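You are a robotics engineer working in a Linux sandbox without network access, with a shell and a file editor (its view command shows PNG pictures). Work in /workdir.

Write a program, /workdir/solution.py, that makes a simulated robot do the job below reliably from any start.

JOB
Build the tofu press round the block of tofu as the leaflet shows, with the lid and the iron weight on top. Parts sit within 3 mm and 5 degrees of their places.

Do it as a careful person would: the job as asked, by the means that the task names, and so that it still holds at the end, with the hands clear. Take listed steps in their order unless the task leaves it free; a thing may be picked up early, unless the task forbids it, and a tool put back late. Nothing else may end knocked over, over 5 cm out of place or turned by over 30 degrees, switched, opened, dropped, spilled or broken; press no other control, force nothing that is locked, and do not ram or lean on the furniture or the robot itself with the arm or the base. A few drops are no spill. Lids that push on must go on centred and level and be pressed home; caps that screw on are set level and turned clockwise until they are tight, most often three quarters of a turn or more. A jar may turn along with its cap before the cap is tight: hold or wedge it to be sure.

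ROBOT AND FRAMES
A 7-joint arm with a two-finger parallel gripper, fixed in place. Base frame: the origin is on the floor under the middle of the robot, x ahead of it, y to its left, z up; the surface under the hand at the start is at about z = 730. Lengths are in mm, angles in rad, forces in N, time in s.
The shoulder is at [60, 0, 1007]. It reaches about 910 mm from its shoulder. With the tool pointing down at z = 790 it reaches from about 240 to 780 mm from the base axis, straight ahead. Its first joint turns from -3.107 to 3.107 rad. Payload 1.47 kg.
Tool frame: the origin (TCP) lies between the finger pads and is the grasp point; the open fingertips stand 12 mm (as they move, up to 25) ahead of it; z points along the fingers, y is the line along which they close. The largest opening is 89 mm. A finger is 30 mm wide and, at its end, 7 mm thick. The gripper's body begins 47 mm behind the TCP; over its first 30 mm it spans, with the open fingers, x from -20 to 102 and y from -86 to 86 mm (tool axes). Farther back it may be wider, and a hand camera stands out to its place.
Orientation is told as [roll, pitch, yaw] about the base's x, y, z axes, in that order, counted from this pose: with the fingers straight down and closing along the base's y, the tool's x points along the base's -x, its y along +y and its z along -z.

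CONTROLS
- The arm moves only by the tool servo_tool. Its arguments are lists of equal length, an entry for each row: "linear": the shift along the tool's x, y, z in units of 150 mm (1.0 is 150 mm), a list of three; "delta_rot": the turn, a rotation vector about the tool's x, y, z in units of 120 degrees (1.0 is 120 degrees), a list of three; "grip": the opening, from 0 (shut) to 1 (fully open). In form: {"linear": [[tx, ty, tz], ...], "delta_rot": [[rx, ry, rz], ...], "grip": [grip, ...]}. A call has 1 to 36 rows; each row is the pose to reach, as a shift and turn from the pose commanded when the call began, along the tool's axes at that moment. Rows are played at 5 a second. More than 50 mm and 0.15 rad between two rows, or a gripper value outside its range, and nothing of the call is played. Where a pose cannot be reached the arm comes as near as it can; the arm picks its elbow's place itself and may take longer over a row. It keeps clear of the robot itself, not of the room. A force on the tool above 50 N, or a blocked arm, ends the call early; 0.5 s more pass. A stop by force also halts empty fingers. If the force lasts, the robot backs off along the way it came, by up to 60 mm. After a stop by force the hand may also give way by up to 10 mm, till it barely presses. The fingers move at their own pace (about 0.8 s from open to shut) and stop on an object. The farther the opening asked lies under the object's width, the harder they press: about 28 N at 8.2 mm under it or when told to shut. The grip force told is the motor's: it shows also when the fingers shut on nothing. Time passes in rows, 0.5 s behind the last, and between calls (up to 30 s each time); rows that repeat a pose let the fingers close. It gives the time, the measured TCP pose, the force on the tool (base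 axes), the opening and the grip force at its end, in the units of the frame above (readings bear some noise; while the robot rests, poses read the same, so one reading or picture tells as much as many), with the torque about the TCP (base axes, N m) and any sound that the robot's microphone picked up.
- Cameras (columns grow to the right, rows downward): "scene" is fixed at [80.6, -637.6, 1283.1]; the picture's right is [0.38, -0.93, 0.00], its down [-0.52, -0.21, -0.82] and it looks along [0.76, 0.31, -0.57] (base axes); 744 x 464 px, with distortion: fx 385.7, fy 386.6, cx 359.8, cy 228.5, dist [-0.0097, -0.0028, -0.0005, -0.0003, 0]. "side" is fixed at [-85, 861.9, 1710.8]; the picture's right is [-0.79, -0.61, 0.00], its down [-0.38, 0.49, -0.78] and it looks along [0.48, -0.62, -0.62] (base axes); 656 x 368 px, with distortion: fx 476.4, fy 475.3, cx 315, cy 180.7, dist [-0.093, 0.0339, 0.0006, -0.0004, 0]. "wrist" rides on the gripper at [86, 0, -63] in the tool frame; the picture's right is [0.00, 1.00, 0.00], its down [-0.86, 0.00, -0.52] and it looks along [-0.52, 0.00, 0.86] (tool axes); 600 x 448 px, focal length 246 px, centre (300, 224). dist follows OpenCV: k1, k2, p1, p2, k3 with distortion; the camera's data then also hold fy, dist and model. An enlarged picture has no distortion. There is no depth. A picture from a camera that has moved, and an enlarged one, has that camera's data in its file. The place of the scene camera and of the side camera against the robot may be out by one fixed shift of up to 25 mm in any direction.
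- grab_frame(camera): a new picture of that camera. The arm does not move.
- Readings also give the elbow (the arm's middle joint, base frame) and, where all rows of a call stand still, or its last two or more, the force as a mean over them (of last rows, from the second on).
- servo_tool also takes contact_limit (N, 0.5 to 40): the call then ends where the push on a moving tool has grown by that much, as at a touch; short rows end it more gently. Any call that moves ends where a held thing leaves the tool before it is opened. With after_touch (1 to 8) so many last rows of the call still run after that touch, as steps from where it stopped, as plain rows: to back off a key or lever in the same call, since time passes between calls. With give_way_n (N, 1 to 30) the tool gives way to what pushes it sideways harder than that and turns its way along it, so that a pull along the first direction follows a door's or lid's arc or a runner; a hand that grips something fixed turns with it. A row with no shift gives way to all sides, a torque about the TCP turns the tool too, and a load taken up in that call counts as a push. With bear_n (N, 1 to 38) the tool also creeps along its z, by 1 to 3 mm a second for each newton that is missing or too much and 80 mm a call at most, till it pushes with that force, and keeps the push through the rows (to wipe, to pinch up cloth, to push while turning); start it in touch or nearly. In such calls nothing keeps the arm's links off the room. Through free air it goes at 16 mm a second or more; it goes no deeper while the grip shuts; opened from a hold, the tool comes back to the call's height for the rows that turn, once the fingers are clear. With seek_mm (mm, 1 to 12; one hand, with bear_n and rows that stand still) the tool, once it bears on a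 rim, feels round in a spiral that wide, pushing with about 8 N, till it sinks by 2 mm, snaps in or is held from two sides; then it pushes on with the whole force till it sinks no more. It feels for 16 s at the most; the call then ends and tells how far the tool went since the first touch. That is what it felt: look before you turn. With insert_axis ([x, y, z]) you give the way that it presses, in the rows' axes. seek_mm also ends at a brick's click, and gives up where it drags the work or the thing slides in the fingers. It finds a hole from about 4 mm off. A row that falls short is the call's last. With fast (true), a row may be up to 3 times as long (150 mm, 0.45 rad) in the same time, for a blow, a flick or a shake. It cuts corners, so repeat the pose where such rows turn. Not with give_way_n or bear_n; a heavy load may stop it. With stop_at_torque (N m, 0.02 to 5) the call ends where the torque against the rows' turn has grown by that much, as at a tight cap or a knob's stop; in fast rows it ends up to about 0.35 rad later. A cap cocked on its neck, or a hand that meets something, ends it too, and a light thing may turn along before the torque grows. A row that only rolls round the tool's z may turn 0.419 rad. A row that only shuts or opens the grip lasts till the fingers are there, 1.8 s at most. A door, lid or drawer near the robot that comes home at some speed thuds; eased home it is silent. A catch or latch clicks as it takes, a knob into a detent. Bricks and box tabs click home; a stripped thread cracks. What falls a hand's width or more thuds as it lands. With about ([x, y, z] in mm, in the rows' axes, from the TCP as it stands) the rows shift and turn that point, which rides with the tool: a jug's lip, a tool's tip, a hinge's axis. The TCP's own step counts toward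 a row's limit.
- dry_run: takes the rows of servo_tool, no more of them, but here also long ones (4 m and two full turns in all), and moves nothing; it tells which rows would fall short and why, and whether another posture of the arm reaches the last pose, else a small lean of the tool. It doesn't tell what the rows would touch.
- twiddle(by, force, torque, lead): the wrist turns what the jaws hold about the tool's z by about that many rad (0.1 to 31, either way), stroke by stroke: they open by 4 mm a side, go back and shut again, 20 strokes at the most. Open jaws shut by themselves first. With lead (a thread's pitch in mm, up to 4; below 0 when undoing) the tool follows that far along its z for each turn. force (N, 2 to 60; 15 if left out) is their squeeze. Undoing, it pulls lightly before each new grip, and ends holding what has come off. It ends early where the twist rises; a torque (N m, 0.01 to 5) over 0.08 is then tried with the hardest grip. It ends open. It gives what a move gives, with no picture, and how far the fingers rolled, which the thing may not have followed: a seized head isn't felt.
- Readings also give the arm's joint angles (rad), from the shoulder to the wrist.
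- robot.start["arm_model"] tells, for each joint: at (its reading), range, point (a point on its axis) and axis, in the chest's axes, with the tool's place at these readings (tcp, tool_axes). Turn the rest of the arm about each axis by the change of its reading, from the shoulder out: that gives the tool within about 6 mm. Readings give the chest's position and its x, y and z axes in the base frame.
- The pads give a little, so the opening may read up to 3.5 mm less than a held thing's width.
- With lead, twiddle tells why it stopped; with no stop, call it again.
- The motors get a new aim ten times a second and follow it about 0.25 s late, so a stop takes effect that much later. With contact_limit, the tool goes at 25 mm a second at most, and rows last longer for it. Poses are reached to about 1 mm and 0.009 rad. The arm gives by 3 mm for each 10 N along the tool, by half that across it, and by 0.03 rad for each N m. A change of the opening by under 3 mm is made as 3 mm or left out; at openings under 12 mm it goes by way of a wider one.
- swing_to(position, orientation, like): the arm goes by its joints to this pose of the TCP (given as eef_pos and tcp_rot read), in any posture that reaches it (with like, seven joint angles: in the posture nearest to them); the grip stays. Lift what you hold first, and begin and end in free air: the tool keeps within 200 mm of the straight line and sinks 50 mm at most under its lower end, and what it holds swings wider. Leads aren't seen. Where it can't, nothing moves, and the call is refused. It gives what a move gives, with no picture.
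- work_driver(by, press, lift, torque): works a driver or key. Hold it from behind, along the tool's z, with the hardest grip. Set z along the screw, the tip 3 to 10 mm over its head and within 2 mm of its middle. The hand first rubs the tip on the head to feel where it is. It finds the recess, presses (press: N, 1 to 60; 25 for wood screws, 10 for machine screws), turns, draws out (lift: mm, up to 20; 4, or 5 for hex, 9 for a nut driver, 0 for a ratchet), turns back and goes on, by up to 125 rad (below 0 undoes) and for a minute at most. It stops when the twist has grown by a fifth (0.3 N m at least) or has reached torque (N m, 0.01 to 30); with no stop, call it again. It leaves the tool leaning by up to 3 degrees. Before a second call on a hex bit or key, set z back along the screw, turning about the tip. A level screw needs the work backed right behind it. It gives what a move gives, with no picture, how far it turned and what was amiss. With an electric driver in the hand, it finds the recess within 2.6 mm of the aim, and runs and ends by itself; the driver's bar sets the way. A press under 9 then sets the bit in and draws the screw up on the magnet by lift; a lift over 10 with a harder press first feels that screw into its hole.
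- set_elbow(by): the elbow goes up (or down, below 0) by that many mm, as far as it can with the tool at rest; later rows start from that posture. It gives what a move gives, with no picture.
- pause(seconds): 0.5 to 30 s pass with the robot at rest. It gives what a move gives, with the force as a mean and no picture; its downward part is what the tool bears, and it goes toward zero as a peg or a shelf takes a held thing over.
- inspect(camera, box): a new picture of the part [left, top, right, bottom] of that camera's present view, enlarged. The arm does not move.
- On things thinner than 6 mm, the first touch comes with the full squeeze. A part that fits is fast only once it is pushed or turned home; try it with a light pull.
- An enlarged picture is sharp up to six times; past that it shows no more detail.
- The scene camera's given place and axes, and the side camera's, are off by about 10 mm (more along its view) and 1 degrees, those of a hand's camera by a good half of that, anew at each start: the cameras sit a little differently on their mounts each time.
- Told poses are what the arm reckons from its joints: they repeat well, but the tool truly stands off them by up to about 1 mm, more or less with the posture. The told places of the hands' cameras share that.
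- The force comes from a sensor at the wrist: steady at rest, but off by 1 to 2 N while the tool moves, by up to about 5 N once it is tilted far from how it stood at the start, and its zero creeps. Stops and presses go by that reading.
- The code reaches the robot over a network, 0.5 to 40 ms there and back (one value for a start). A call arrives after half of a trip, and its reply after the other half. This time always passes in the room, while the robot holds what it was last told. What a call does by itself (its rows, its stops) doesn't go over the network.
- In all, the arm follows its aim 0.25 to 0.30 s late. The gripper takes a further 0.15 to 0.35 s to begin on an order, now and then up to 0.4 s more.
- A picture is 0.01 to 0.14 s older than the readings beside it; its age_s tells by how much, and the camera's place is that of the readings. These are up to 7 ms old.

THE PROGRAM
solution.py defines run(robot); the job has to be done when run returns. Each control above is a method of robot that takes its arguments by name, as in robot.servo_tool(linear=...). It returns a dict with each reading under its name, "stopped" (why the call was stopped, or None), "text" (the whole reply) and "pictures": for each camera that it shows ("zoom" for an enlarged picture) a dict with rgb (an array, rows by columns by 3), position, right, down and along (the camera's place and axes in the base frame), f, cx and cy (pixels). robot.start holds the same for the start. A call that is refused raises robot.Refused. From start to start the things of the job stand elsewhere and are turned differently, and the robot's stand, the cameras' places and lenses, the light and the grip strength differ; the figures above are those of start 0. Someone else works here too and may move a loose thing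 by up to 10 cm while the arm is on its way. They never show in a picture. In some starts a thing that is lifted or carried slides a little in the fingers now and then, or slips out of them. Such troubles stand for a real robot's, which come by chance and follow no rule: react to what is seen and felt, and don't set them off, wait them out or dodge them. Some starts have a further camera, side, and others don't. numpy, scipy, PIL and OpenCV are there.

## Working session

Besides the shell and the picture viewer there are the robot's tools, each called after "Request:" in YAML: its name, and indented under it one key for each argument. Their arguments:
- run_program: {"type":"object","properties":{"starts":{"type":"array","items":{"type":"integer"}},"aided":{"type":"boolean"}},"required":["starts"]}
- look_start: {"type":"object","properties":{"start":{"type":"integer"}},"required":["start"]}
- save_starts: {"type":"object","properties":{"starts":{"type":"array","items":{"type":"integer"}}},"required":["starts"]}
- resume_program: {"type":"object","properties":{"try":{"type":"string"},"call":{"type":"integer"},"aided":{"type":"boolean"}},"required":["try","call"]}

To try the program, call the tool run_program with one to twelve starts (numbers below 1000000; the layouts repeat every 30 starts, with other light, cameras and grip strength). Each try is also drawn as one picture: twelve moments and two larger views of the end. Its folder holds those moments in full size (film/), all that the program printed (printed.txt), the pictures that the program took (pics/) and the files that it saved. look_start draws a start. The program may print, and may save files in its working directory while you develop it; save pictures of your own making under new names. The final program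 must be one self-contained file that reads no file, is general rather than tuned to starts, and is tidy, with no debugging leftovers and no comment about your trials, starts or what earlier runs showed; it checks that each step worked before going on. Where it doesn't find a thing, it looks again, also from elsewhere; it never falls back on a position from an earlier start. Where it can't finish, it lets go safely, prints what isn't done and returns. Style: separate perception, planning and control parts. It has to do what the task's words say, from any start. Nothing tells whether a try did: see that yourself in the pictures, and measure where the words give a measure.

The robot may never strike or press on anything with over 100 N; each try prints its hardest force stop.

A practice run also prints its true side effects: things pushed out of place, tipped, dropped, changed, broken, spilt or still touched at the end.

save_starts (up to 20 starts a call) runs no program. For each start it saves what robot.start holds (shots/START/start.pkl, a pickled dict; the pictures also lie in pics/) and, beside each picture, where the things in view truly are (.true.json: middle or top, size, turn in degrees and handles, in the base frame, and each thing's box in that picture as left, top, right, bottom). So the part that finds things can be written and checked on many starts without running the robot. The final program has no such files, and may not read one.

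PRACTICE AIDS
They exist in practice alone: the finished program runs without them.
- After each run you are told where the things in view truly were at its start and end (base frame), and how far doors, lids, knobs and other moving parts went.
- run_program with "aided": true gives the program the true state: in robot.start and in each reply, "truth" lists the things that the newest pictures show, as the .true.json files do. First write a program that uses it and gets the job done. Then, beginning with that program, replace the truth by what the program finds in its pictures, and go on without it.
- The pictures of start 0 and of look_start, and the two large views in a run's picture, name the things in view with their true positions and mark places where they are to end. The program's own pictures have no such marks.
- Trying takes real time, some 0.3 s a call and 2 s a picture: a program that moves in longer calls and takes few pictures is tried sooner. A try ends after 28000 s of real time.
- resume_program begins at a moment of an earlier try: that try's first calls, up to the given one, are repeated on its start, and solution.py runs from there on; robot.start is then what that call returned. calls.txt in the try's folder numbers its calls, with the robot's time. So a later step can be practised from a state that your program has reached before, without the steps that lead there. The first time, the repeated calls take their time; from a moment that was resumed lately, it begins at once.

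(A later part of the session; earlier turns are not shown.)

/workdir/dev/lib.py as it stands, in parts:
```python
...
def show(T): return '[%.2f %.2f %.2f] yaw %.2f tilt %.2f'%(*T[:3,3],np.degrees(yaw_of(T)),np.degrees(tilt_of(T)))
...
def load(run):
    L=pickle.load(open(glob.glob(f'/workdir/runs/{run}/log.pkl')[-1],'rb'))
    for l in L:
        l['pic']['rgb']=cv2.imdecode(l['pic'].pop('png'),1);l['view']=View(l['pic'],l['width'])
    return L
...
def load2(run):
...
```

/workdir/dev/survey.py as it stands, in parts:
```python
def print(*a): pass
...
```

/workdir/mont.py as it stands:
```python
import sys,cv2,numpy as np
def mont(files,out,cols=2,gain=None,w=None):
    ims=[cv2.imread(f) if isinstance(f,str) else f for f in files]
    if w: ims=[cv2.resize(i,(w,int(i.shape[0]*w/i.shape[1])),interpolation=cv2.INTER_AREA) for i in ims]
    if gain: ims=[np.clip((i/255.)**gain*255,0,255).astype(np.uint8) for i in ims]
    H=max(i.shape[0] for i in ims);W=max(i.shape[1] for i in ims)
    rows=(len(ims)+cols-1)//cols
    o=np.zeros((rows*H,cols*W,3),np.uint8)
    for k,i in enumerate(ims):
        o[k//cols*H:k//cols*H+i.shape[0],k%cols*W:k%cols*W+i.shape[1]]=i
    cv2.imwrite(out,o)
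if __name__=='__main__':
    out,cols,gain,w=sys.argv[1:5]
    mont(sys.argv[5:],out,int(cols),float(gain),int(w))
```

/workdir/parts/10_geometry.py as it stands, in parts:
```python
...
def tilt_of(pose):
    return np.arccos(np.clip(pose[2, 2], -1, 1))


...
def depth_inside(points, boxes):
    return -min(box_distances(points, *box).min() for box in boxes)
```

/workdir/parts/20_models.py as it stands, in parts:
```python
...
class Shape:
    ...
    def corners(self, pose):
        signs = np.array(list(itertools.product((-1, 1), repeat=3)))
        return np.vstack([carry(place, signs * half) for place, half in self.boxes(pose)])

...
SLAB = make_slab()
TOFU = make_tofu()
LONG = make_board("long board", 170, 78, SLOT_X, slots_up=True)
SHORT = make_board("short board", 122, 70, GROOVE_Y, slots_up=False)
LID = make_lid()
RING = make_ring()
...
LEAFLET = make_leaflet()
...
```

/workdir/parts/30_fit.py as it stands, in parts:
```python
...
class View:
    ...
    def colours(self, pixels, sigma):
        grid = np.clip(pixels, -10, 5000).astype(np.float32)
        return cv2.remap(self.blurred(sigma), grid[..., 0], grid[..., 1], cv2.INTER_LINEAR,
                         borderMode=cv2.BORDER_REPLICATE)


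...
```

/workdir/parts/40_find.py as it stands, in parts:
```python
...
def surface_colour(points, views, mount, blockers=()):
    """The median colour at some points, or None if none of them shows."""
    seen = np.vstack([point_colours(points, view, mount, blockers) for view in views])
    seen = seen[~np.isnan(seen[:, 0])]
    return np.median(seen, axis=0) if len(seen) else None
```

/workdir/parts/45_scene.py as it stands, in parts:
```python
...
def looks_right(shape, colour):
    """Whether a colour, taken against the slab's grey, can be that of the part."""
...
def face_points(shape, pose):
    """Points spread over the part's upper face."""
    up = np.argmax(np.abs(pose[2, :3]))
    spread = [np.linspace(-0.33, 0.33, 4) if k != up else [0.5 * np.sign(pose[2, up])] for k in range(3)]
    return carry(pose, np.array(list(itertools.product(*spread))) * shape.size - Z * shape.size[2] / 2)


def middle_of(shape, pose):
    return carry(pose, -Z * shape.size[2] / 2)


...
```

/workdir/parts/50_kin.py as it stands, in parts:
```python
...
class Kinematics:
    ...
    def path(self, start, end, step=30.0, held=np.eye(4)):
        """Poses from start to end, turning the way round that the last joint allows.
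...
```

```bash
cd /workdir && cat parts/40_find.py dev/hook.py; cat dev/t23.py
```

```text
# =============================================================================
# Perception: searching the table for a part
# =============================================================================

WORK_AREA = ((220.0, 1000.0), (-620.0, 660.0))


class TableMap:
    """Edge directions of several views, laid onto level planes over the table."""

    CELL, LAYER = 2.5, 8.0
    DIRECTIONS = 24

    def __init__(self, views, mount, area=WORK_AREA):
        self.views, self.mount = views, mount
        self.xs, self.ys = (np.arange(low, high, self.CELL) for low, high in area)
        self.planes = {}

    def grid(self, z):
        return np.stack(np.meshgrid(self.xs, self.ys, [z], indexing="ij"), -1)[:, :, 0]

    def plane(self, z):
        """For each direction, how clearly the views show an edge that is brighter that way."""
        if z not in self.planes:
            grid = self.grid(z)
            total = np.zeros((self.DIRECTIONS,) + grid.shape[:2], np.float32)
            count = np.full(grid.shape[:2], 0.5, np.float32)
            for view in self.views:
                self.add_view(view, grid, total, count)
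            self.planes[z] = (255 * total / count).astype(np.uint8)
        return self.planes[z]

    def add_view(self, view, grid, total, count):
        pixels, depth = view.project(self.mount, grid)
        eye = (view.tool @ self.mount)[:3, 3]
        steep = unit(eye - grid)[..., 2]
        valid = view.inside(pixels, 3) & (depth > 40) & (steep > 0.45)
        coarse = grid[::4, ::4]
        covered = hidden(coarse.reshape(-1, 3), eye, view.covers(3.0))
        valid &= ~np.kron(covered.reshape(coarse.shape[:2]), np.ones((4, 4), bool))[:len(self.xs), :len(self.ys)]
        if not valid.any():
            return
        sigma = 0.8 if np.median(depth[valid]) / view.f > 0.4 * self.CELL else 2.0
        image = np.log(view.colours(pixels, sigma) + 15)
        dx, dy = (cv2.Sobel(image, cv2.CV_32F, j, 1 - j, scale=0.25) for j in (0, 1))
        power = np.sum(dx ** 2 + dy ** 2, axis=2)
        weight = (valid * steep ** 2).astype(np.float32)
        strength = power / (power + 0.15 ** 2)
        angle = np.arctan2(dy @ np.float32([1, 0.3, 0]), dx @ np.float32([1, 0.3, 0]))
        bins = np.round(angle * self.DIRECTIONS / (2 * np.pi)).astype(int) % self.DIRECTIONS
        layers = np.zeros_like(total)
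        np.put_along_axis(layers, bins[None], (strength * valid)[None], 0)
        layers = np.maximum(layers, 0.8 * np.maximum(np.roll(layers, 1, 0), np.roll(layers, -1, 0)))
        for layer, sums in zip(layers, total):
            sums += cv2.GaussianBlur(cv2.dilate(layer, np.ones((2, 2))), (0, 0), 0.8) * weight
        count += weight

    def bare_spots(self, table, grey, count=6):
        """The roomiest places within easy reach, where the green table top shows no edges, as (room, point)."""
        grid = self.grid(table)[::4, ::4]
        redness = np.array([point_colours(grid.reshape(-1, 3), view, self.mount)[:, 1] for view in self.views])
        green = (redness < grey[1] - 0.08).sum(0) > 0.5 * np.isfinite(redness).sum(0)
        green = ndimage.median_filter(green.reshape(grid.shape[:2]), 3)
        edges = ndimage.maximum_filter(self.plane(table).max(0), 4)[::4, ::4] > 70
        room = ndimage.distance_transform_edt(np.pad(green & ~edges, 1))[1:-1, 1:-1]
        room *= 4 * self.CELL * (np.abs(np.hypot(grid[..., 0], grid[..., 1]) - 510) < 110)
        spots = []
        for _ in range(count):
            best = np.unravel_index(np.argmax(room), room.shape)
            spots.append((room[best], grid[best]))
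            room = room * (np.linalg.norm(grid - grid[best], axis=2) > 110)
        return spots

    def candidates(self, shape, rest, sweep, count):
        """The best few poses of a shape that lies like `rest`, turned by up to `sweep`.

        The edges of its upper faces are matched, each on the plane nearest to it.
        """
        point = carry(rest, shape.samples[:, :3])
        tangent, first, second, bright = (shape.samples[:, i:i + 3] @ rest[:3, :3].T for i in range(3, 15, 3))
        radius, tone = shape.samples[:, 15], shape.samples[:, 18]
        outward = unit(np.cross(Z, tangent))
        outward *= np.sign(dots(outward, first + second))[:, None]
        point = point + (outward + Z) * radius[:, None] * 0.8
        polar = bright.any(1) | (tone != 0)
        bright = np.where(bright.any(1)[:, None], bright, -outward * np.where(tone < 0, -1, 1)[:, None])
        z = TABLE_Z + 2 + np.round((point[:, 2] - TABLE_Z - 2) / self.LAYER) * self.LAYER
        usable = (np.maximum(first[:, 2], second[:, 2]) > 0.5) & (np.abs(tangent[:, 2]) < 0.6)
        usable &= np.hypot(bright[:, 0], bright[:, 1]) > 0.5
        usable[usable] = ~hidden(point[usable], rest[:3, 3] + 1000 * Z, shape.boxes(rest, -1.3))
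        cells = np.round(np.c_[point[:, :2] / 8, bright[:, :2]])[usable]
        chosen = np.flatnonzero(usable)[np.unique(cells, axis=0, return_index=True)[1]]

        extent = np.hypot(point[chosen, 0], point[chosen, 1]).max()
        pad = int(extent / self.CELL) + 2
        planes = {h: np.pad(self.plane(h), ((0, 0), (pad, pad), (pad, pad))) for h in set(z[chosen])}
        best = np.zeros((len(self.xs), len(self.ys)), np.uint32)
        best_yaw = np.zeros(best.shape)
        for yaw in np.linspace(0, sweep, max(1, int(sweep * extent / 5)), endpoint=False):
            spin = rotation(Z * yaw)
            steps = np.round(point[chosen] @ spin.T / self.CELL).astype(int) + pad
            facing = (np.arctan2(bright[chosen, 1], bright[chosen, 0]) + yaw) * self.DIRECTIONS / (2 * np.pi)
            score = np.zeros_like(best)
            for (i, j, _), k, n in zip(steps, np.round(facing).astype(int), chosen):
                for flip in (0,) if polar[n] else (0, self.DIRECTIONS // 2):
                    score += planes[z[n]][(k + flip) % self.DIRECTIONS, i:i + len(self.xs), j:j + len(self.ys)]
            best_yaw[score > best] = yaw
            best = np.maximum(best, score)
        peaks = np.argwhere((best == ndimage.maximum_filter(best, 13)) & (best > 0))
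        peaks = sorted(map(tuple, peaks), key=lambda p: best[p], reverse=True)[:count]
        return [level(self.xs[i], self.ys[j], 0, best_yaw[i, j]) @ rest for i, j in peaks]


def point_colours(points, view, mount, blockers=()):
    """Log brightness, redness and blueness at some points; NaN where they do not show."""
    pixels, depth = view.project(mount, points)
    boxes = view.covers(3.0) + list(blockers)
    free = view.inside(pixels) & (depth > 20) & ~hidden(points, (view.tool @ mount)[:3, 3], boxes)
    red, green, blue = np.log(view.colours(pixels[None], 0.8)[0] + 4).T
    return np.where(free[:, None], np.c_[green, red - green, blue - green], np.nan)


def surface_colour(points, views, mount, blockers=()):
    """The median colour at some points, or None if none of them shows."""
    seen = np.vstack([point_colours(points, view, mount, blockers) for view in views])
    seen = seen[~np.isnan(seen[:, 0])]
    return np.median(seen, axis=0) if len(seen) else None


# ---- development only
import pickle,time,traceback,sys
np.set_printoptions(precision=2,suppress=True,linewidth=220)
_LOG=[];_PICS=[];_FITS=[]
def L(*a): _LOG.append(' '.join(str(x) for x in a))
def show(T): return '[%.2f %.2f %.2f] yaw %.2f tilt %.2f'%(*T[:3,3],np.degrees(yaw_of(T)),np.degrees(tilt_of(T)))
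def tw(T):
    s=untwist(T);return '(%.2f %.2f %.2f | %.2f %.2f %.2f)'%(*s[:3],*np.degrees(s[3:]))
class Rec:
    def __init__(s,robot): s.r=robot;s.start=robot.start;s.Refused=robot.Refused;s.n=0;s.width=robot.start['width'];s.truth=None;s.known={}
    def __getattr__(s,name):
        def f(**kw):
            r=getattr(s.r,name)(**kw);s.n+=1;s.width=r.get('width',s.width)
            if name in('servo_tool','swing_to'):
                t=r['text'];snd=[l for l in t.split('\n') if 'sound' in l.lower() or 'heard' in l.lower()]
                L('   #%d %s rows %d %s t%.1f pos %s F %s w %.1f gf %.1f %s %s'%(s.n,name[:5],len(kw.get('grip',[])),{k:v for k,v in kw.items() if k not in('linear','delta_rot','grip','position','orientation','like','insert_axis')} or '',r['time_s'],np.array(r['eef_pos']),np.array(r['ft_force']),r['width'],r['grasp_force'],r['stopped'] or '',snd or ''))
            for p in (r.get('pictures') or {}).values():
                q={k:v for k,v in p.items() if k!='rgb'};q['png']=cv2.imencode('.png',p['rgb'])[1]
                _PICS.append(dict(tag='',n=s.n,pic=q,width=s.width,zoom=name=='inspect',truth=r.get('truth')));s.truth=r.get('truth')
            if name in('grab_frame','inspect'):
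                for t in r.get('truth') or []:
                    k=s.known.setdefault(t['name'],[])
                    if k and min(np.linalg.norm(np.array(t['centre'])-c) for c in k)>6: L('   TRUTH',t['name'],t['centre'],t.get('yaw'),'tilt',t.get('tilt'))
                    k.append(t['centre'])
            return r
        return f
_vi=View.__init__
def _v(self,p,o): _vi(self,p,o);self.idx=len(_PICS)-1
View.__init__=_v
_fs=fit_shape
def fit_shape(shape,guess,views,mount,freedom,blockers=(),*a,**k):
    f=_fs(shape,guess,views,mount,freedom,blockers,*a,**k)
    who=sys._getframe(1).f_code.co_name
    _FITS.append(dict(name=shape.name,samples=None if shape in (SLAB,TOFU,LONG,SHORT,LID,RING,LEAFLET) else shape.samples.astype('f4'),solids=shape.solids,guess=guess,pose=f.pose,mount=f.mount,views=[v.idx for v in views],blockers=list(blockers),freedom=freedom,score=f.score,who=who,a=a,k=k))
    if who=='track_press' and shape is SLAB: _FITS[-1]['who']='alone'
    if who=='track_held' and freedom is not UNMOVED and getattr(_fs,'last',-9)==views[0].idx and f.score<=_fs.best+.02: return f
    _fs.last=views[0].idx;_fs.best=f.score
    if who=='<listcomp>': who='astray'
    if who!='search' or f.score>.45:
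        tr=''
        for t in (_PICS[views[-1].idx]['truth'] or []) if len(views)<3 else []:
            if (shape.name.split()[0] in t['name'] and 'plate' not in t['name'] or shape.name=='press' and 'slab' in t['name']) and np.hypot(*(np.array(t['centre'][:2])-f.pose[:2,3]))<25: tr='true %s %s top %s'%(t['centre'],t.get('yaw'),t['foot_top_z'][1])
        L('  fit%d %s %s sc %.2f n %.0f %s d %s %s'%(len(_FITS)-1,who,shape.name,f.score,f.seen,show(f.pose),tw(inverse(guess)@f.pose),tr))
    return f
def _wrap(name):
    g=getattr(Job,name)
    def h(self,*a,**k):
        L('>',name,self.part.name if self.part else '',*([self.purpose,'w%.1f'%self.grip.width,'grasp '+tw(self.grip.pose@rigid(TOOL_DOWN))+tw(self.grip.settle),'spare %.0f'%self.arm.kinematics.spare_reach(self.grip.tool(self.part)),show(self.part.pose)] if name=='take' else []))
        try: return g(self,*a,**k)
        except (Trouble,Stuck) as e: L('! Trouble in',name,e);raise
    setattr(Job,name,h)
for _n in [n for n in vars(Job) if not n.startswith('_') and callable(vars(Job)[n]) and n not in('felt','follow','go','look','sight_held','sight_press','sight','build','creep','rise','stand_back','line_up','choose','approach','release','fingers_hold','move','lift','wide_view','search_on','sight_tofu','centre_tofu')]: _wrap(_n)
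_home=is_home
def is_home(shape,pose,goal,*a):
    r=_home(shape,pose,goal,*a)
    if gap(pose,goal)[0]<30: L('  HOME',sys._getframe(1).f_code.co_name,shape.name,r,tw(inverse(goal@shift(z=-shape.size[2]/2))@facing(pose,goal)@shift(z=-shape.size[2]/2)))
    return r
_tm=Scene.tofu_miss
def _tmm(self,views):
    r=_tm(self,views);t={t['name']:t['centre'] for t in _PICS[-1]['truth'] or []}
    L('  TOFU',r,np.array(t['firm tofu block'][:2])-t['grooved stone slab'][:2] if 'firm tofu block' in t and 'grooved stone slab' in t else '');return r
Scene.tofu_miss=_tmm
_SNAPS=[]
_mv=Job.move
def _move(self):
    sc=self.scene;lit=lambda a:None if a is None else np.asarray(a).tolist()
    if not self.holding:
        _SNAPS.append((self.arm.robot.n,dict(mount=lit(sc.mount),table=float(sc.table),slab=lit(sc.slab),rack=lit(sc.rack),leaflet=lit(sc.leaflet),grey=lit(sc.grey),spots=[(float(r),lit(p)) for r,p in sc.spots],
          parts=[(lit(p.pose),None if p.place is None else [q is p.place for q in p.places].index(True)) for p in sc.parts],model=self.arm.robot.start['arm_model'],chest=lit(self.arm.robot.start['chest position']),opening=float(self.arm.opening))))
        L('SNAP',self.arm.robot.n)
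    return _mv(self)
Job.move=_move
_play=Arm.play
def _p(self,poses,*a,**k):
    r=_play(self,poses,*a,**k);_LOG[-1]+=' err '+tw(inverse(poses[-1])@self.pose);return r
Arm.play=_p
_run=run
def run(robot):
    t0=time.time()
    try: _run(Rec(robot))
    except Exception: L(traceback.format_exc());print(traceback.format_exc()[-600:])
    finally:
        L('real',time.time()-t0);open('log.txt','w').write('\n'.join(_LOG));pickle.dump(dict(pics=_PICS,fits=_FITS),open('log.pkl','wb'));pickle.dump(_SNAPS,open('snaps.pkl','wb'))
exec(open('/workdir/dev/lib.py').read())
for run in sys.argv[1:]:
    P,F=load2(run)
    G={}
    for f in F:
        if f['who']=='track_held' and f['name']=='lid': G.setdefault(f['views'][0],[]).append(f)
    clean=None;o=[]
    slab=[f for f in F if f['who']=='track_press'][-1]['pose']
    for idx,fs in G.items():
        best=None
        for f in fs:
            if best is None or f['score']>best['score']+.02: best=f
        v=best['V'][0];held=best['solids'][0][0]@inverse(LID.solids[0][0]);pose=best['pose']@held
        t=[t for t in P[idx]['truth'] if 'lid' in t['name']]
        err=lambda p:'%.0f,%.0f,%.0f,%.0f'%(*(carry(p,Z*23)-t[0]['centre']),np.degrees(tilt_of(p))-t[0]['tilt']) if t else None
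        if np.hypot(*(pose-slab)[:2,3])>100: clean=inverse(v.tool)@pose;o.append('| clean %.2f %s'%(best['score'],err(pose)));continue
        pads=fs[0]['guess'];model=joined('lid',LID.size,[(LID,inverse(pads)@v.tool@clean)])
        u=fit_shape(model,pads,[v],best['mount'],(.3,.2,1,.002,.005,.005),best['blockers'],(1.5,1.5));up=u.pose@inverse(pads)@v.tool@clean
        slid=best['score']>u.score+.15
        o.append('%s %.2f/%.2f %s;'%('SLID' if slid else '',u.score,best['score'],err(pose if slid else up)))
        clean=inverse(v.tool)@(pose if slid else up)
    print(run,' '.join(o[:24]))
    del P,F
```

```bash
cd /workdir && cat > dev/t24.py <<'E'
exec(open('/workdir/dev/lib.py').read())
run=sys.argv[1]
P,F=load2(run)
S=pickle.load(open(glob.glob(f'/workdir/runs/{run}/snaps.pkl')[-1],'rb'))
grey=np.array(S[0][1]['grey']);print('grey',grey,'table',S[0][1]['table'])
for i,f in enumerate(F):
    if f['who'] in('search','<listcomp>','<genexpr>','astray') and f['name']==sys.argv[2] and f['score']>.42:
        sh=f['shape'];pts=np.vstack([face_points(sh,f['pose']),middle_of(sh,f['pose'])])
        c=surface_colour(pts[:-1],f['V'],f['mount'],f['blockers'])
        print(i,f['who'],'%.2f'%f['score'],show(f['pose']),'in %.1f'%depth_inside(pts,f['blockers']),'low %.1f'%sh.corners(f['pose'])[:,2].min(),None if c is None else (c-grey,looks_right(sh,c-grey)))
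E
PYTHONPATH=$PYTHONPATH:/workdir python3 dev/t24.py 038_start4 tofu | head -50; grep -n "name" parts/20_models.py | head
```

```text
grey [ 4.595  0.181 -0.228] table 729.4227549666291
29 search 0.87 [376.95 -43.88 776.59] yaw 149.85 tilt 0.57 in -97.6 low 728.2 (array([ 0.074,  0.032, -0.071]), np.True_)
30 search 0.58 [577.83 87.12 778.05] yaw 92.15 tilt 16.88 in 1.8 low 715.4 (array([-0.423,  0.007, -0.015]), np.False_)
31 search 0.54 [578.33 116.39 781.47] yaw 90.62 tilt 6.54 in -0.7 low 726.8 (array([-0.518,  0.009, -0.017]), np.False_)
32 search 0.47 [578.36 134.40 777.55] yaw 90.98 tilt 7.89 in 3.1 low 721.6 (array([-0.527,  0.008, -0.015]), np.False_)
33 search 0.52 [577.31 49.09 786.80] yaw 89.64 tilt 1.66 in -5.9 low 737.0 (array([-0.456,  0.006, -0.015]), np.False_)
57 search 0.89 [390.01 8.26 776.42] yaw 154.34 tilt 0.33 in -80.1 low 728.2 (array([ 0.165,  0.014, -0.04 ]), np.False_)
58 search 0.46 [575.48 76.95 768.70] yaw 93.28 tilt 6.23 in 11.9 low 715.1 (array([-0.537,  0.009, -0.022]), np.False_)
59 search 0.49 [567.27 44.39 779.60] yaw 89.74 tilt 2.23 in 1.1 low 729.3 (array([-0.546,  0.007, -0.016]), np.False_)
60 search 0.50 [570.88 124.88 775.88] yaw 87.39 tilt 4.86 in 4.8 low 723.6 (array([-0.523,  0.005, -0.019]), np.False_)
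64 search 0.89 [390.02 8.25 776.44] yaw 154.29 tilt 0.46 in -80.1 low 728.2 (array([ 0.165,  0.014, -0.04 ]), np.False_)
65 search 0.48 [553.20 91.93 797.02] yaw 90.97 tilt 8.07 in -16.5 low 743.1 (array([-0.494,  0.009, -0.015]), np.False_)
68 search 0.49 [561.09 135.30 799.97] yaw 179.89 tilt 0.95 in -19.2 low 751.1 (array([-0.533,  0.001, -0.014]), np.False_)
69 search 0.65 [401.65 33.43 749.12] yaw 154.63 tilt 89.87 in -79.5 low 720.1 (array([ 0.172,  0.015, -0.04 ]), np.False_)
70 search 0.58 [589.29 63.80 760.24] yaw 90.68 tilt 89.61 in -3.3 low 731.9 (array([-0.524,  0.01 , -0.021]), np.False_)
71 search 0.48 [544.34 44.42 755.57] yaw -89.82 tilt 90.26 in 1.1 low 726.6 (array([-0.557,  0.006, -0.02 ]), np.False_)
72 search 0.58 [543.18 92.05 757.25] yaw -89.63 tilt 90.40 in -0.7 low 728.0 (array([-0.524,  0.009, -0.024]), np.False_)
75 search 0.82 [389.99 8.74 776.67] yaw 154.44 tilt 0.76 in -80.1 low 728.1 (array([ 0.223,  0.012, -0.041]), np.False_)
76 search 0.54 [581.20 93.62 775.82] yaw 90.16 tilt 2.02 in 4.9 low 725.7 (array([-0.385,  0.008, -0.01 ]), np.False_)
77 search 0.53 [581.52 117.09 775.55] yaw 90.02 tilt 3.11 in 5.2 low 725.8 (array([-0.381,  0.007, -0.007]), np.False_)
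78 search 0.46 [581.43 46.14 774.94] yaw 90.09 tilt 1.85 in 5.8 low 726.0 (array([-0.401,  0.005, -0.013]), np.False_)
80 search 0.45 [608.35 315.87 773.84] yaw 103.56 tilt 1.35 in 3.2 low 724.5 (array([-1.225,  0.416, -0.64 ]), np.False_)
81 search 0.52 [582.61 93.13 779.46] yaw 89.01 tilt 9.45 in 1.0 low 722.7 (array([-0.384,  0.009, -0.008]), np.False_)
82 search 0.52 [581.15 138.04 776.31] yaw 90.29 tilt 0.89 in 4.5 low 727.4 (array([-0.383,  0.004, -0.004]), np.False_)
84 search 0.51 [581.18 65.33 777.02] yaw 90.06 tilt 1.87 in 3.7 low 727.5 (array([-0.379,  0.006, -0.013]), np.False_)
86 search 0.51 [484.90 303.07 809.39] yaw 105.45 tilt 3.64 in 0.6 low 757.9 (array([-0.097,  0.148, -0.227]), np.True_)
91 search 0.43 [566.44 288.91 766.15] yaw -75.33 tilt 90.60 in 2.9 low 734.9 (array([-1.23 ,  0.405, -0.634]), np.False_)
92 search 0.49 [401.31 32.71 752.71] yaw 154.62 tilt 91.90 in -81.0 low 724.7 (array([ 0.24 ,  0.01 , -0.031]), np.False_)
111 search 0.75 [581.11 104.60 771.42] yaw 89.94 tilt 1.38 in 10.0 low 722.0 (array([-0.517,  0.006, -0.01 ]), np.False_)
112 search 0.45 [549.32 288.92 763.53] yaw 103.53 tilt 18.70 in 9.1 low 706.9 (array([-1.074,  0.389, -0.585]), np.False_)
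144 search 0.85 [389.86 8.46 776.76] yaw 154.29 tilt 0.16 in -80.2 low 728.6 (array([ 0.227,  0.011, -0.039]), np.False_)
145 search 0.53 [581.23 93.60 774.93] yaw 89.95 tilt 2.49 in 6.5 low 724.3 (array([-0.394,  0.006, -0.01 ]), np.False_)
146 search 0.52 [582.03 116.71 776.31] yaw 89.97 tilt 9.97 in 4.8 low 721.9 (array([-0.383,  0.005, -0.009]), np.False_)
147 search 0.45 [581.16 47.30 774.49] yaw 90.09 tilt 2.64 in 7.0 low 723.9 (array([-0.422,  0.005, -0.012]), np.False_)
148 search 0.55 [482.84 312.25 790.77] yaw 102.64 tilt 4.05 in 5.9 low 738.9 (array([ 0.136,  0.072, -0.168]), np.True_)
151 search 0.46 [580.74 93.55 775.83] yaw 90.20 tilt 5.31 in 5.5 low 723.1 (array([-0.397,  0.006, -0.011]), np.False_)
152 search 0.50 [581.45 138.04 776.17] yaw 90.04 tilt 4.72 in 5.2 low 725.5 (array([-0.38 ,  0.005, -0.005]), np.False_)
161 search 0.47 [568.80 308.60 749.94] yaw 103.32 tilt 99.02 in 6.0 low 717.9 (array([-0.994,  0.39 , -0.573]), np.False_)
162 search 0.80 [389.73 8.43 776.73] yaw 154.43 tilt 0.36 in -80.4 low 728.4 (array([ 0.191,  0.015, -0.037]), np.False_)
163 search 0.49 [574.59 87.24 774.73] yaw 92.01 tilt 6.81 in 6.6 low 720.1 (array([-0.483,  0.008, -0.013]), np.False_)
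165 search 0.57 [574.63 65.70 774.94] yaw 89.02 tilt 3.37 in 6.5 low 723.4 (array([-0.504,  0.008, -0.015]), np.False_)
166 search 0.49 [577.48 137.91 772.50] yaw 90.42 tilt 7.59 in 8.7 low 717.2 (array([-0.591,  0.009, -0.014]), np.False_)
170 search 0.49 [470.03 341.81 807.11] yaw 104.39 tilt 2.92 in 0.0 low 756.1 (array([-0.323,  0.208, -0.231]), np.False_)
175 search 0.63 [379.48 -12.79 749.57] yaw -25.68 tilt 98.63 in -84.7 low 721.6 (array([ 0.211,  0.012, -0.035]), np.False_)
176 search 0.62 [503.08 319.41 766.08] yaw 104.13 tilt 97.27 in 4.9 low 737.7 (array([-1.361,  0.398, -0.497]), np.False_)
177 search 0.43 [549.50 95.94 758.07] yaw -92.26 tilt 86.59 in 0.8 low 723.8 (array([-0.522,  0.008, -0.016]), np.False_)
179 search 0.48 [596.77 118.89 751.78] yaw 89.71 tilt 98.62 in 2.1 low 723.7 (array([-0.573,  0.009, -0.014]), np.False_)
218 search 0.82 [389.61 8.53 776.64] yaw 154.50 tilt 0.60 in -80.5 low 728.0 (array([ 0.259,  0.013, -0.036]), np.False_)
219 search 0.57 [581.27 87.46 769.29] yaw 90.27 tilt 7.38 in 12.0 low 714.0 (array([-0.353,  0.003, -0.009]), np.False_)
220 search 0.54 [580.93 116.79 775.49] yaw 90.00 tilt 1.44 in 6.0 low 726.2 (array([-0.354,  0.004, -0.008]), np.False_)
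26:    def __init__(self, name, length, width, height, tone=0):
27:        self.name = name
103:def make_board(name, length, height, slot_x, slots_up):
104:    board = Shape(name, length, THICKNESS, height, tone=1)
172:def joined(name, size, members):
174:    whole = Shape(name, *size)
```

```bash
cd /workdir && cat > dev/t25.py <<'E'
exec(open('/workdir/dev/lib.py').read())
import os
out=[]
for d in sorted(glob.glob('/workdir/runs/*/snaps.pkl')):
    run=d.split('/')[-2]
    S=pickle.load(open(d,'rb'))
    if not S or not os.path.exists(f'/workdir/runs/{run}/log.pkl'): continue
    try: P,F=load2(run)
    except Exception as e: print(run,e);continue
    grey=np.array(S[0][1]['grey']);table=S[0][1]['table']
    for i,f in enumerate(F):
        if f['who'] in('search',) and f['samples'] is None and f['name'] not in('slab','leaflet') and f['score']>.42:
            sh=f['shape'];pts=np.vstack([face_points(sh,f['pose']),middle_of(sh,f['pose'])])
            c=surface_colour(pts[:-1],f['V'],f['mount'],f['blockers'])
            if c is None: continue
            ts=[t for k in f['views'] for t in P[k]['truth'] or [] if sh.name.split()[0] in t['name'] and 'plate' not in t['name']]
            dist=min([np.linalg.norm(np.array(t['centre'][:2])-pts[-1,:2]) for t in ts],default=-1)
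            out.append((run,i,sh.name,f['score'],dist,depth_inside(pts,f['blockers']),sh.corners(f['pose'])[:,2].min()-table,c-grey,np.degrees(tilt_of(f['pose'])),grey))
    del P,F
pickle.dump(out,open('/workdir/dev/colours.pkl','wb'));print(len(out),len({o[0] for o in out}))
E
time PYTHONPATH=$PYTHONPATH:/workdir python3 dev/t25.py; du -sh runs; df -h /workdir | tail -1
```

```text
188 16
4.0G	runs
/dev/vda        252G  5.4G   76G   7% /
real	0m12.918s
user	0m11.325s
sys	0m0.750s
```

```bash
cd /workdir && cat > dev/t26.py <<'E'
exec(open('/workdir/dev/lib.py').read())
O=pickle.load(open('/workdir/dev/colours.pkl','rb'))
S={s.name:s for s in (SLAB,TOFU,LONG,SHORT,LID,RING,LEAFLET)}
for name in sorted({o[2] for o in O}):
    print(name)
    for true in (1,0):
        for o in O:
            if o[2]==name and (0<=o[4]<8)==true and (true or o[5]<2.5 and o[6]>-6):
                print('  ','T' if true else 'f',o[0],o[1],'sc %.2f d %.0f in %.0f low %.0f tilt %.0f'%(*o[3:7],o[8]),np.round(o[7],2),bool(looks_right(S[name],o[7])))
E
PYTHONPATH=$PYTHONPATH:/workdir python3 dev/t26.py | cut -c1-110
```

```text
lid
   T 036_start1 36 sc 0.61 d 2 in -115 low -2 tilt 0 [-0.28  0.17 -0.33] True
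   T 036_start12 48 sc 0.62 d 1 in -71 low -1 tilt 0 [-0.16  0.16 -0.32] True
   T 036_start13 36 sc 0.68 d 2 in -54 low -1 tilt 0 [-0.34  0.15 -0.33] True
   T 036_start14 36 sc 0.58 d 1 in -38 low -2 tilt 0 [ 0.11  0.15 -0.31] True
   T 036_start2 36 sc 0.63 d 1 in -32 low -2 tilt 0 [-0.03  0.16 -0.32] True
   T 036_start3 36 sc 0.65 d 2 in -63 low -1 tilt 0 [-0.28  0.15 -0.32] True
   T 037_start14 36 sc 0.56 d 1 in -38 low -2 tilt 0 [ 0.11  0.16 -0.31] True
   T 037_start15 36 sc 0.67 d 1 in -78 low 0 tilt 0 [-0.15  0.16 -0.32] True
   T 037_start16 36 sc 0.67 d 1 in -123 low -1 tilt 0 [-0.09  0.16 -0.32] True
   T 037_start17 36 sc 0.54 d 2 in -67 low -2 tilt 0 [-0.12  0.17 -0.33] True
   T 037_start19 36 sc 0.72 d 2 in -69 low -0 tilt 0 [-0.3   0.16 -0.35] True
   T 037_start7 36 sc 0.63 d 1 in -51 low -1 tilt 0 [ 0.22  0.14 -0.29] True
   T 038_start0 36 sc 0.63 d 1 in -117 low -0 tilt 0 [-0.45  0.19 -0.46] True
   T 038_start19 36 sc 0.74 d 1 in -69 low -1 tilt 0 [-0.29  0.16 -0.35] True
   T 038_start4 36 sc 0.69 d 1 in -46 low -1 tilt 0 [-0.23  0.15 -0.32] True
   T 038_start9 36 sc 0.71 d 2 in -77 low -1 tilt 0 [-0.13  0.15 -0.31] True
long board
   T 038_start0 145 sc 0.81 d 0 in -9 low 17 tilt 0 [-0.19  0.16 -0.38] True
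   T 038_start0 151 sc 0.42 d 3 in -8 low 6 tilt 0 [-0.18  0.17 -0.39] True
   T 038_start0 199 sc 0.81 d 0 in -9 low 17 tilt 0 [-0.19  0.16 -0.38] True
   T 038_start0 200 sc 0.73 d 1 in -33 low 25 tilt 0 [-0.08  0.13 -0.28] True
   T 038_start0 231 sc 0.43 d 6 in -16 low 5 tilt 0 [-0.11  0.11 -0.24] True
   T 038_start0 232 sc 0.81 d 1 in -9 low 17 tilt 0 [-0.31  0.17 -0.38] True
   T 038_start0 237 sc 0.43 d 7 in -15 low 3 tilt 0 [-0.11  0.1  -0.24] True
   T 038_start0 276 sc 0.53 d 8 in -1 low 18 tilt 11 [-0.31  0.17 -0.38] True
   T 038_start0 285 sc 0.81 d 1 in -9 low 17 tilt 0 [-0.31  0.17 -0.38] True
   T 038_start0 286 sc 0.73 d 1 in -33 low 25 tilt 0 [-0.17  0.13 -0.27] True
   T 038_start19 106 sc 0.80 d 0 in -8 low 18 tilt 0 [-0.15  0.12 -0.25] True
   T 038_start19 112 sc 0.47 d 1 in -8 low 12 tilt 0 [-0.11  0.12 -0.25] True
   T 038_start19 128 sc 0.47 d 5 in 14 low 0 tilt 108 [-1.05  0.04 -0.1 ] False
   T 038_start19 149 sc 0.57 d 7 in -1 low 18 tilt 10 [-0.15  0.12 -0.25] True
   T 038_start19 160 sc 0.80 d 0 in -8 low 18 tilt 0 [-0.15  0.12 -0.25] True
   T 038_start19 161 sc 0.72 d 1 in -31 low 26 tilt 0 [-0.13  0.11 -0.24] True
   f 038_start0 179 sc 0.43 d 141 in -1 low 9 tilt 73 [-0.32  0.31 -0.31] True
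   f 038_start0 187 sc 0.46 d 10 in 1 low 14 tilt 15 [-0.18  0.16 -0.37] True
   f 038_start0 201 sc 0.43 d 28 in -9 low 17 tilt 1 [-0.16  0.17 -0.37] True
   f 038_start0 263 sc 0.50 d 126 in 1 low 10 tilt 91 [-0.39  0.28 -0.22] True
   f 038_start0 273 sc 0.47 d 17 in -18 low 6 tilt 17 [-0.12  0.11 -0.25] True
   f 038_start0 288 sc 0.49 d 28 in -10 low 16 tilt 2 [-0.27  0.16 -0.39] True
   f 038_start0 289 sc 0.48 d 28 in -10 low 16 tilt 2 [-0.27  0.16 -0.39] True
   f 038_start19 148 sc 0.54 d 14 in -19 low 21 tilt 22 [-0.17  0.12 -0.25] True
   f 038_start19 159 sc 0.52 d 200 in 2 low 25 tilt 84 [-0.94  0.38 -0.58] False
   f 038_start19 162 sc 0.44 d 29 in -29 low 26 tilt 0 [-0.06  0.11 -0.22] True
ring weight
   T 036_start1 44 sc 0.60 d 1 in -74 low -3 tilt 0 [-1.56  0.01 -0.02] True
   T 036_start12 56 sc 0.73 d 1 in -185 low -1 tilt 0 [-1.54  0.03 -0.04] True
   T 036_start13 44 sc 0.81 d 1 in -109 low -2 tilt 0 [-1.96 -0.05  0.1 ] True
   T 036_start13 154 sc 0.79 d 1 in -122 low -2 tilt 0 [-1.71 -0.06  0.13] True
   T 036_start14 44 sc 0.69 d 0 in -67 low -2 tilt 0 [-1.62  0.04 -0.06] True
   T 036_start2 44 sc 0.65 d 1 in -59 low -3 tilt 0 [-1.38  0.01 -0.02] True
   T 036_start3 44 sc 0.70 d 1 in -107 low -2 tilt 0 [-1.37 -0.03  0.08] True
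   T 037_start14 44 sc 0.67 d 1 in -67 low -2 tilt 0 [-1.61  0.04 -0.07] True
   T 037_start15 44 sc 0.79 d 1 in -130 low -1 tilt 0 [-1.53  0.02 -0.04] True
   T 037_start16 44 sc 0.65 d 1 in -50 low -2 tilt 0 [-1.63  0.04 -0.06] True
   T 037_start17 44 sc 0.70 d 3 in -39 low -2 tilt 0 [-1.76  0.06 -0.1 ] True
   T 037_start19 44 sc 0.78 d 1 in -61 low -1 tilt 0 [-1.75 -0.    0.06] True
   T 037_start7 44 sc 0.77 d 1 in -87 low -2 tilt 0 [-1.46  0.02 -0.07] True
   T 038_start0 44 sc 0.76 d 1 in -40 low -1 tilt 0 [-1.83  0.01 -0.03] True
   T 038_start19 44 sc 0.75 d 1 in -61 low -2 tilt 0 [-1.73  0.    0.04] True
   T 038_start4 44 sc 0.79 d 1 in -108 low -1 tilt 0 [-1.81  0.05 -0.02] True
   T 038_start9 44 sc 0.76 d 2 in -164 low -1 tilt 0 [-1.45 -0.02  0.06] True
short board
   T 038_start4 126 sc 0.70 d 5 in -21 low 7 tilt 0 [ 0.22  0.07 -0.17] True
   T 038_start4 128 sc 0.68 d 5 in -21 low 7 tilt 0 [ 0.26  0.06 -0.16] True
   T 038_start4 135 sc 0.70 d 5 in -21 low 7 tilt 0 [ 0.22  0.07 -0.17] True
   T 038_start4 137 sc 0.68 d 5 in -21 low 7 tilt 0 [ 0.26  0.06 -0.16] True
   T 038_start4 209 sc 0.68 d 5 in -22 low 8 tilt 0 [ 0.21  0.07 -0.16] True
   T 038_start4 210 sc 0.64 d 5 in -22 low 8 tilt 0 [ 0.25  0.07 -0.16] True
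   T 038_start9 163 sc 0.85 d 1 in -4 low 19 tilt 91 [-0.05  0.13 -0.27] True
   T 038_start9 169 sc 0.84 d 1 in -4 low 19 tilt 92 [-0.05  0.13 -0.27] True
   T 038_start9 175 sc 0.85 d 1 in -4 low 19 tilt 91 [-0.05  0.13 -0.27] True
   T 038_start9 181 sc 0.85 d 1 in -4 low 19 tilt 91 [-0.05  0.13 -0.27] True
   T 038_start9 192 sc 0.60 d 1 in -8 low 18 tilt 83 [-0.05  0.13 -0.27] True
   T 038_start9 199 sc 0.85 d 1 in -4 low 19 tilt 91 [-0.05  0.13 -0.27] True
   T 038_start9 206 sc 0.91 d 2 in -1 low 25 tilt 1 [ 0.05  0.12 -0.25] True
   f 038_start9 183 sc 0.47 d 31 in -2 low 19 tilt 89 [-0.05  0.12 -0.25] True
   f 038_start9 186 sc 0.46 d 28 in -4 low 19 tilt 90 [-0.05  0.13 -0.27] True
   f 038_start9 200 sc 0.46 d 31 in -3 low 18 tilt 91 [-0.05  0.12 -0.25] True
   f 038_start9 202 sc 0.46 d 28 in -4 low 19 tilt 90 [-0.05  0.13 -0.27] True
tofu
   T 036_start1 29 sc 0.75 d 1 in -88 low -1 tilt 8 [ 0.19  0.05 -0.1 ] True
   T 036_start12 29 sc 0.67 d 1 in -193 low -2 tilt 11 [ 0.13  0.05 -0.11] True
   T 036_start13 29 sc 0.91 d 1 in -131 low 0 tilt 5 [-0.17  0.06 -0.14] True
   T 036_start14 29 sc 0.82 d 0 in -156 low 6 tilt 0 [ 0.12  0.06 -0.13] True
   T 036_start2 29 sc 0.77 d 1 in -109 low 7 tilt 1 [-0.08  0.07 -0.14] True
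   T 036_start3 29 sc 0.77 d 2 in -62 low -1 tilt 0 [ 0.04  0.04 -0.1 ] True
   T 037_start14 29 sc 0.81 d 1 in -156 low 6 tilt 0 [ 0.11  0.06 -0.14] True
   T 037_start15 29 sc 0.82 d 2 in -188 low -0 tilt 8 [ 0.43  0.03 -0.06] True
   T 037_start16 29 sc 0.83 d 0 in -347 low -2 tilt 1 [-0.16  0.08 -0.16] True
   T 037_start17 29 sc 0.81 d 1 in -150 low -1 tilt 5 [ 0.44  0.04 -0.08] True
   T 037_start19 29 sc 0.90 d 1 in -101 low -0 tilt 6 [-0.07  0.06 -0.13] True
   T 037_start7 29 sc 0.89 d 1 in -71 low -2 tilt 0 [ 0.54  0.05 -0.09] True
   T 038_start0 29 sc 0.64 d 1 in -143 low -1 tilt 1 [ 0.7  -0.08  0.13] True
   T 038_start0 55 sc 0.68 d 2 in -144 low -4 tilt 3 [ 0.7  -0.08  0.13] True
   T 038_start0 68 sc 0.63 d 2 in -134 low -4 tilt 3 [ 0.7  -0.08  0.13] True
   T 038_start19 29 sc 0.91 d 1 in -101 low -1 tilt 6 [-0.07  0.06 -0.13] True
   T 038_start4 29 sc 0.87 d 1 in -98 low -1 tilt 1 [ 0.07  0.03 -0.07] True
   T 038_start4 57 sc 0.89 d 1 in -80 low -1 tilt 0 [ 0.17  0.01 -0.04] False
   T 038_start4 64 sc 0.89 d 1 in -80 low -1 tilt 0 [ 0.17  0.01 -0.04] False
   T 038_start4 69 sc 0.65 d 3 in -80 low -9 tilt 90 [ 0.17  0.01 -0.04] False
   T 038_start4 75 sc 0.82 d 1 in -80 low -1 tilt 1 [ 0.22  0.01 -0.04] False
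   T 038_start4 92 sc 0.49 d 2 in -81 low -5 tilt 92 [ 0.24  0.01 -0.03] False
   T 038_start4 144 sc 0.85 d 1 in -80 low -1 tilt 0 [ 0.23  0.01 -0.04] False
   T 038_start4 162 sc 0.80 d 1 in -80 low -1 tilt 0 [ 0.19  0.02 -0.04] False
   T 038_start4 175 sc 0.63 d 0 in -85 low -8 tilt 99 [ 0.21  0.01 -0.04] False
   T 038_start4 218 sc 0.82 d 1 in -80 low -1 tilt 1 [ 0.26  0.01 -0.04] False
   T 038_start9 29 sc 0.89 d 2 in -74 low -1 tilt 6 [ 0.08  0.05 -0.11] True
   f 036_start12 34 sc 0.43 d 361 in 2 low -4 tilt 14 [-0.15  0.   -0.01] False
   f 037_start7 31 sc 0.47 d 170 in -7 low 8 tilt 3 [ 0.12  0.   -0.  ] False
   f 037_start7 32 sc 0.43 d 176 in -4 low -2 tilt 9 [ 0.06  0.   -0.  ] False
   f 038_start4 31 sc 0.54 d 258 in -1 low -3 tilt 7 [-0.52  0.01 -0.02] False
   f 038_start4 33 sc 0.52 d 220 in -6 low 8 tilt 2 [-0.46  0.01 -0.02] False
   f 038_start4 59 sc 0.49 d 180 in 1 low -0 tilt 2 [-0.55  0.01 -0.02] False
   f 038_start4 65 sc 0.48 d 186 in -17 low 14 tilt 8 [-0.49  0.01 -0.01] False
   f 038_start4 68 sc 0.49 d 213 in -19 low 22 tilt 1 [-0.53  0.   -0.01] False
   f 038_start4 70 sc 0.58 d 184 in -3 low 2 tilt 90 [-0.52  0.01 -0.02] False
   f 038_start4 71 sc 0.48 d 182 in 1 low -3 tilt 90 [-0.56  0.01 -0.02] False
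   f 038_start4 72 sc 0.58 d 196 in -1 low -1 tilt 90 [-0.52  0.01 -0.02] False
   f 038_start4 86 sc 0.51 d 308 in 1 low 29 tilt 4 [-0.1   0.15 -0.23] True
   f 038_start4 170 sc 0.49 d 342 in 0 low 27 tilt 3 [-0.32  0.21 -0.23] False
   f 038_start4 177 sc 0.43 d 203 in 1 low -6 tilt 87 [-0.52  0.01 -0.02] False
   f 038_start4 179 sc 0.48 d 214 in 2 low -6 tilt 99 [-0.57  0.01 -0.01] False
   f 038_start9 30 sc 0.45 d 218 in -1 low -3 tilt 8 [-0.4   0.01 -0.  ] False
   f 038_start9 31 sc 0.51 d 237 in -6 low 5 tilt 4 [-0.42  0.   -0.01] False
   f 038_start9 32 sc 0.45 d 252 in -3 low 1 tilt 7 [-0.41  0.01 -0.01] False
```

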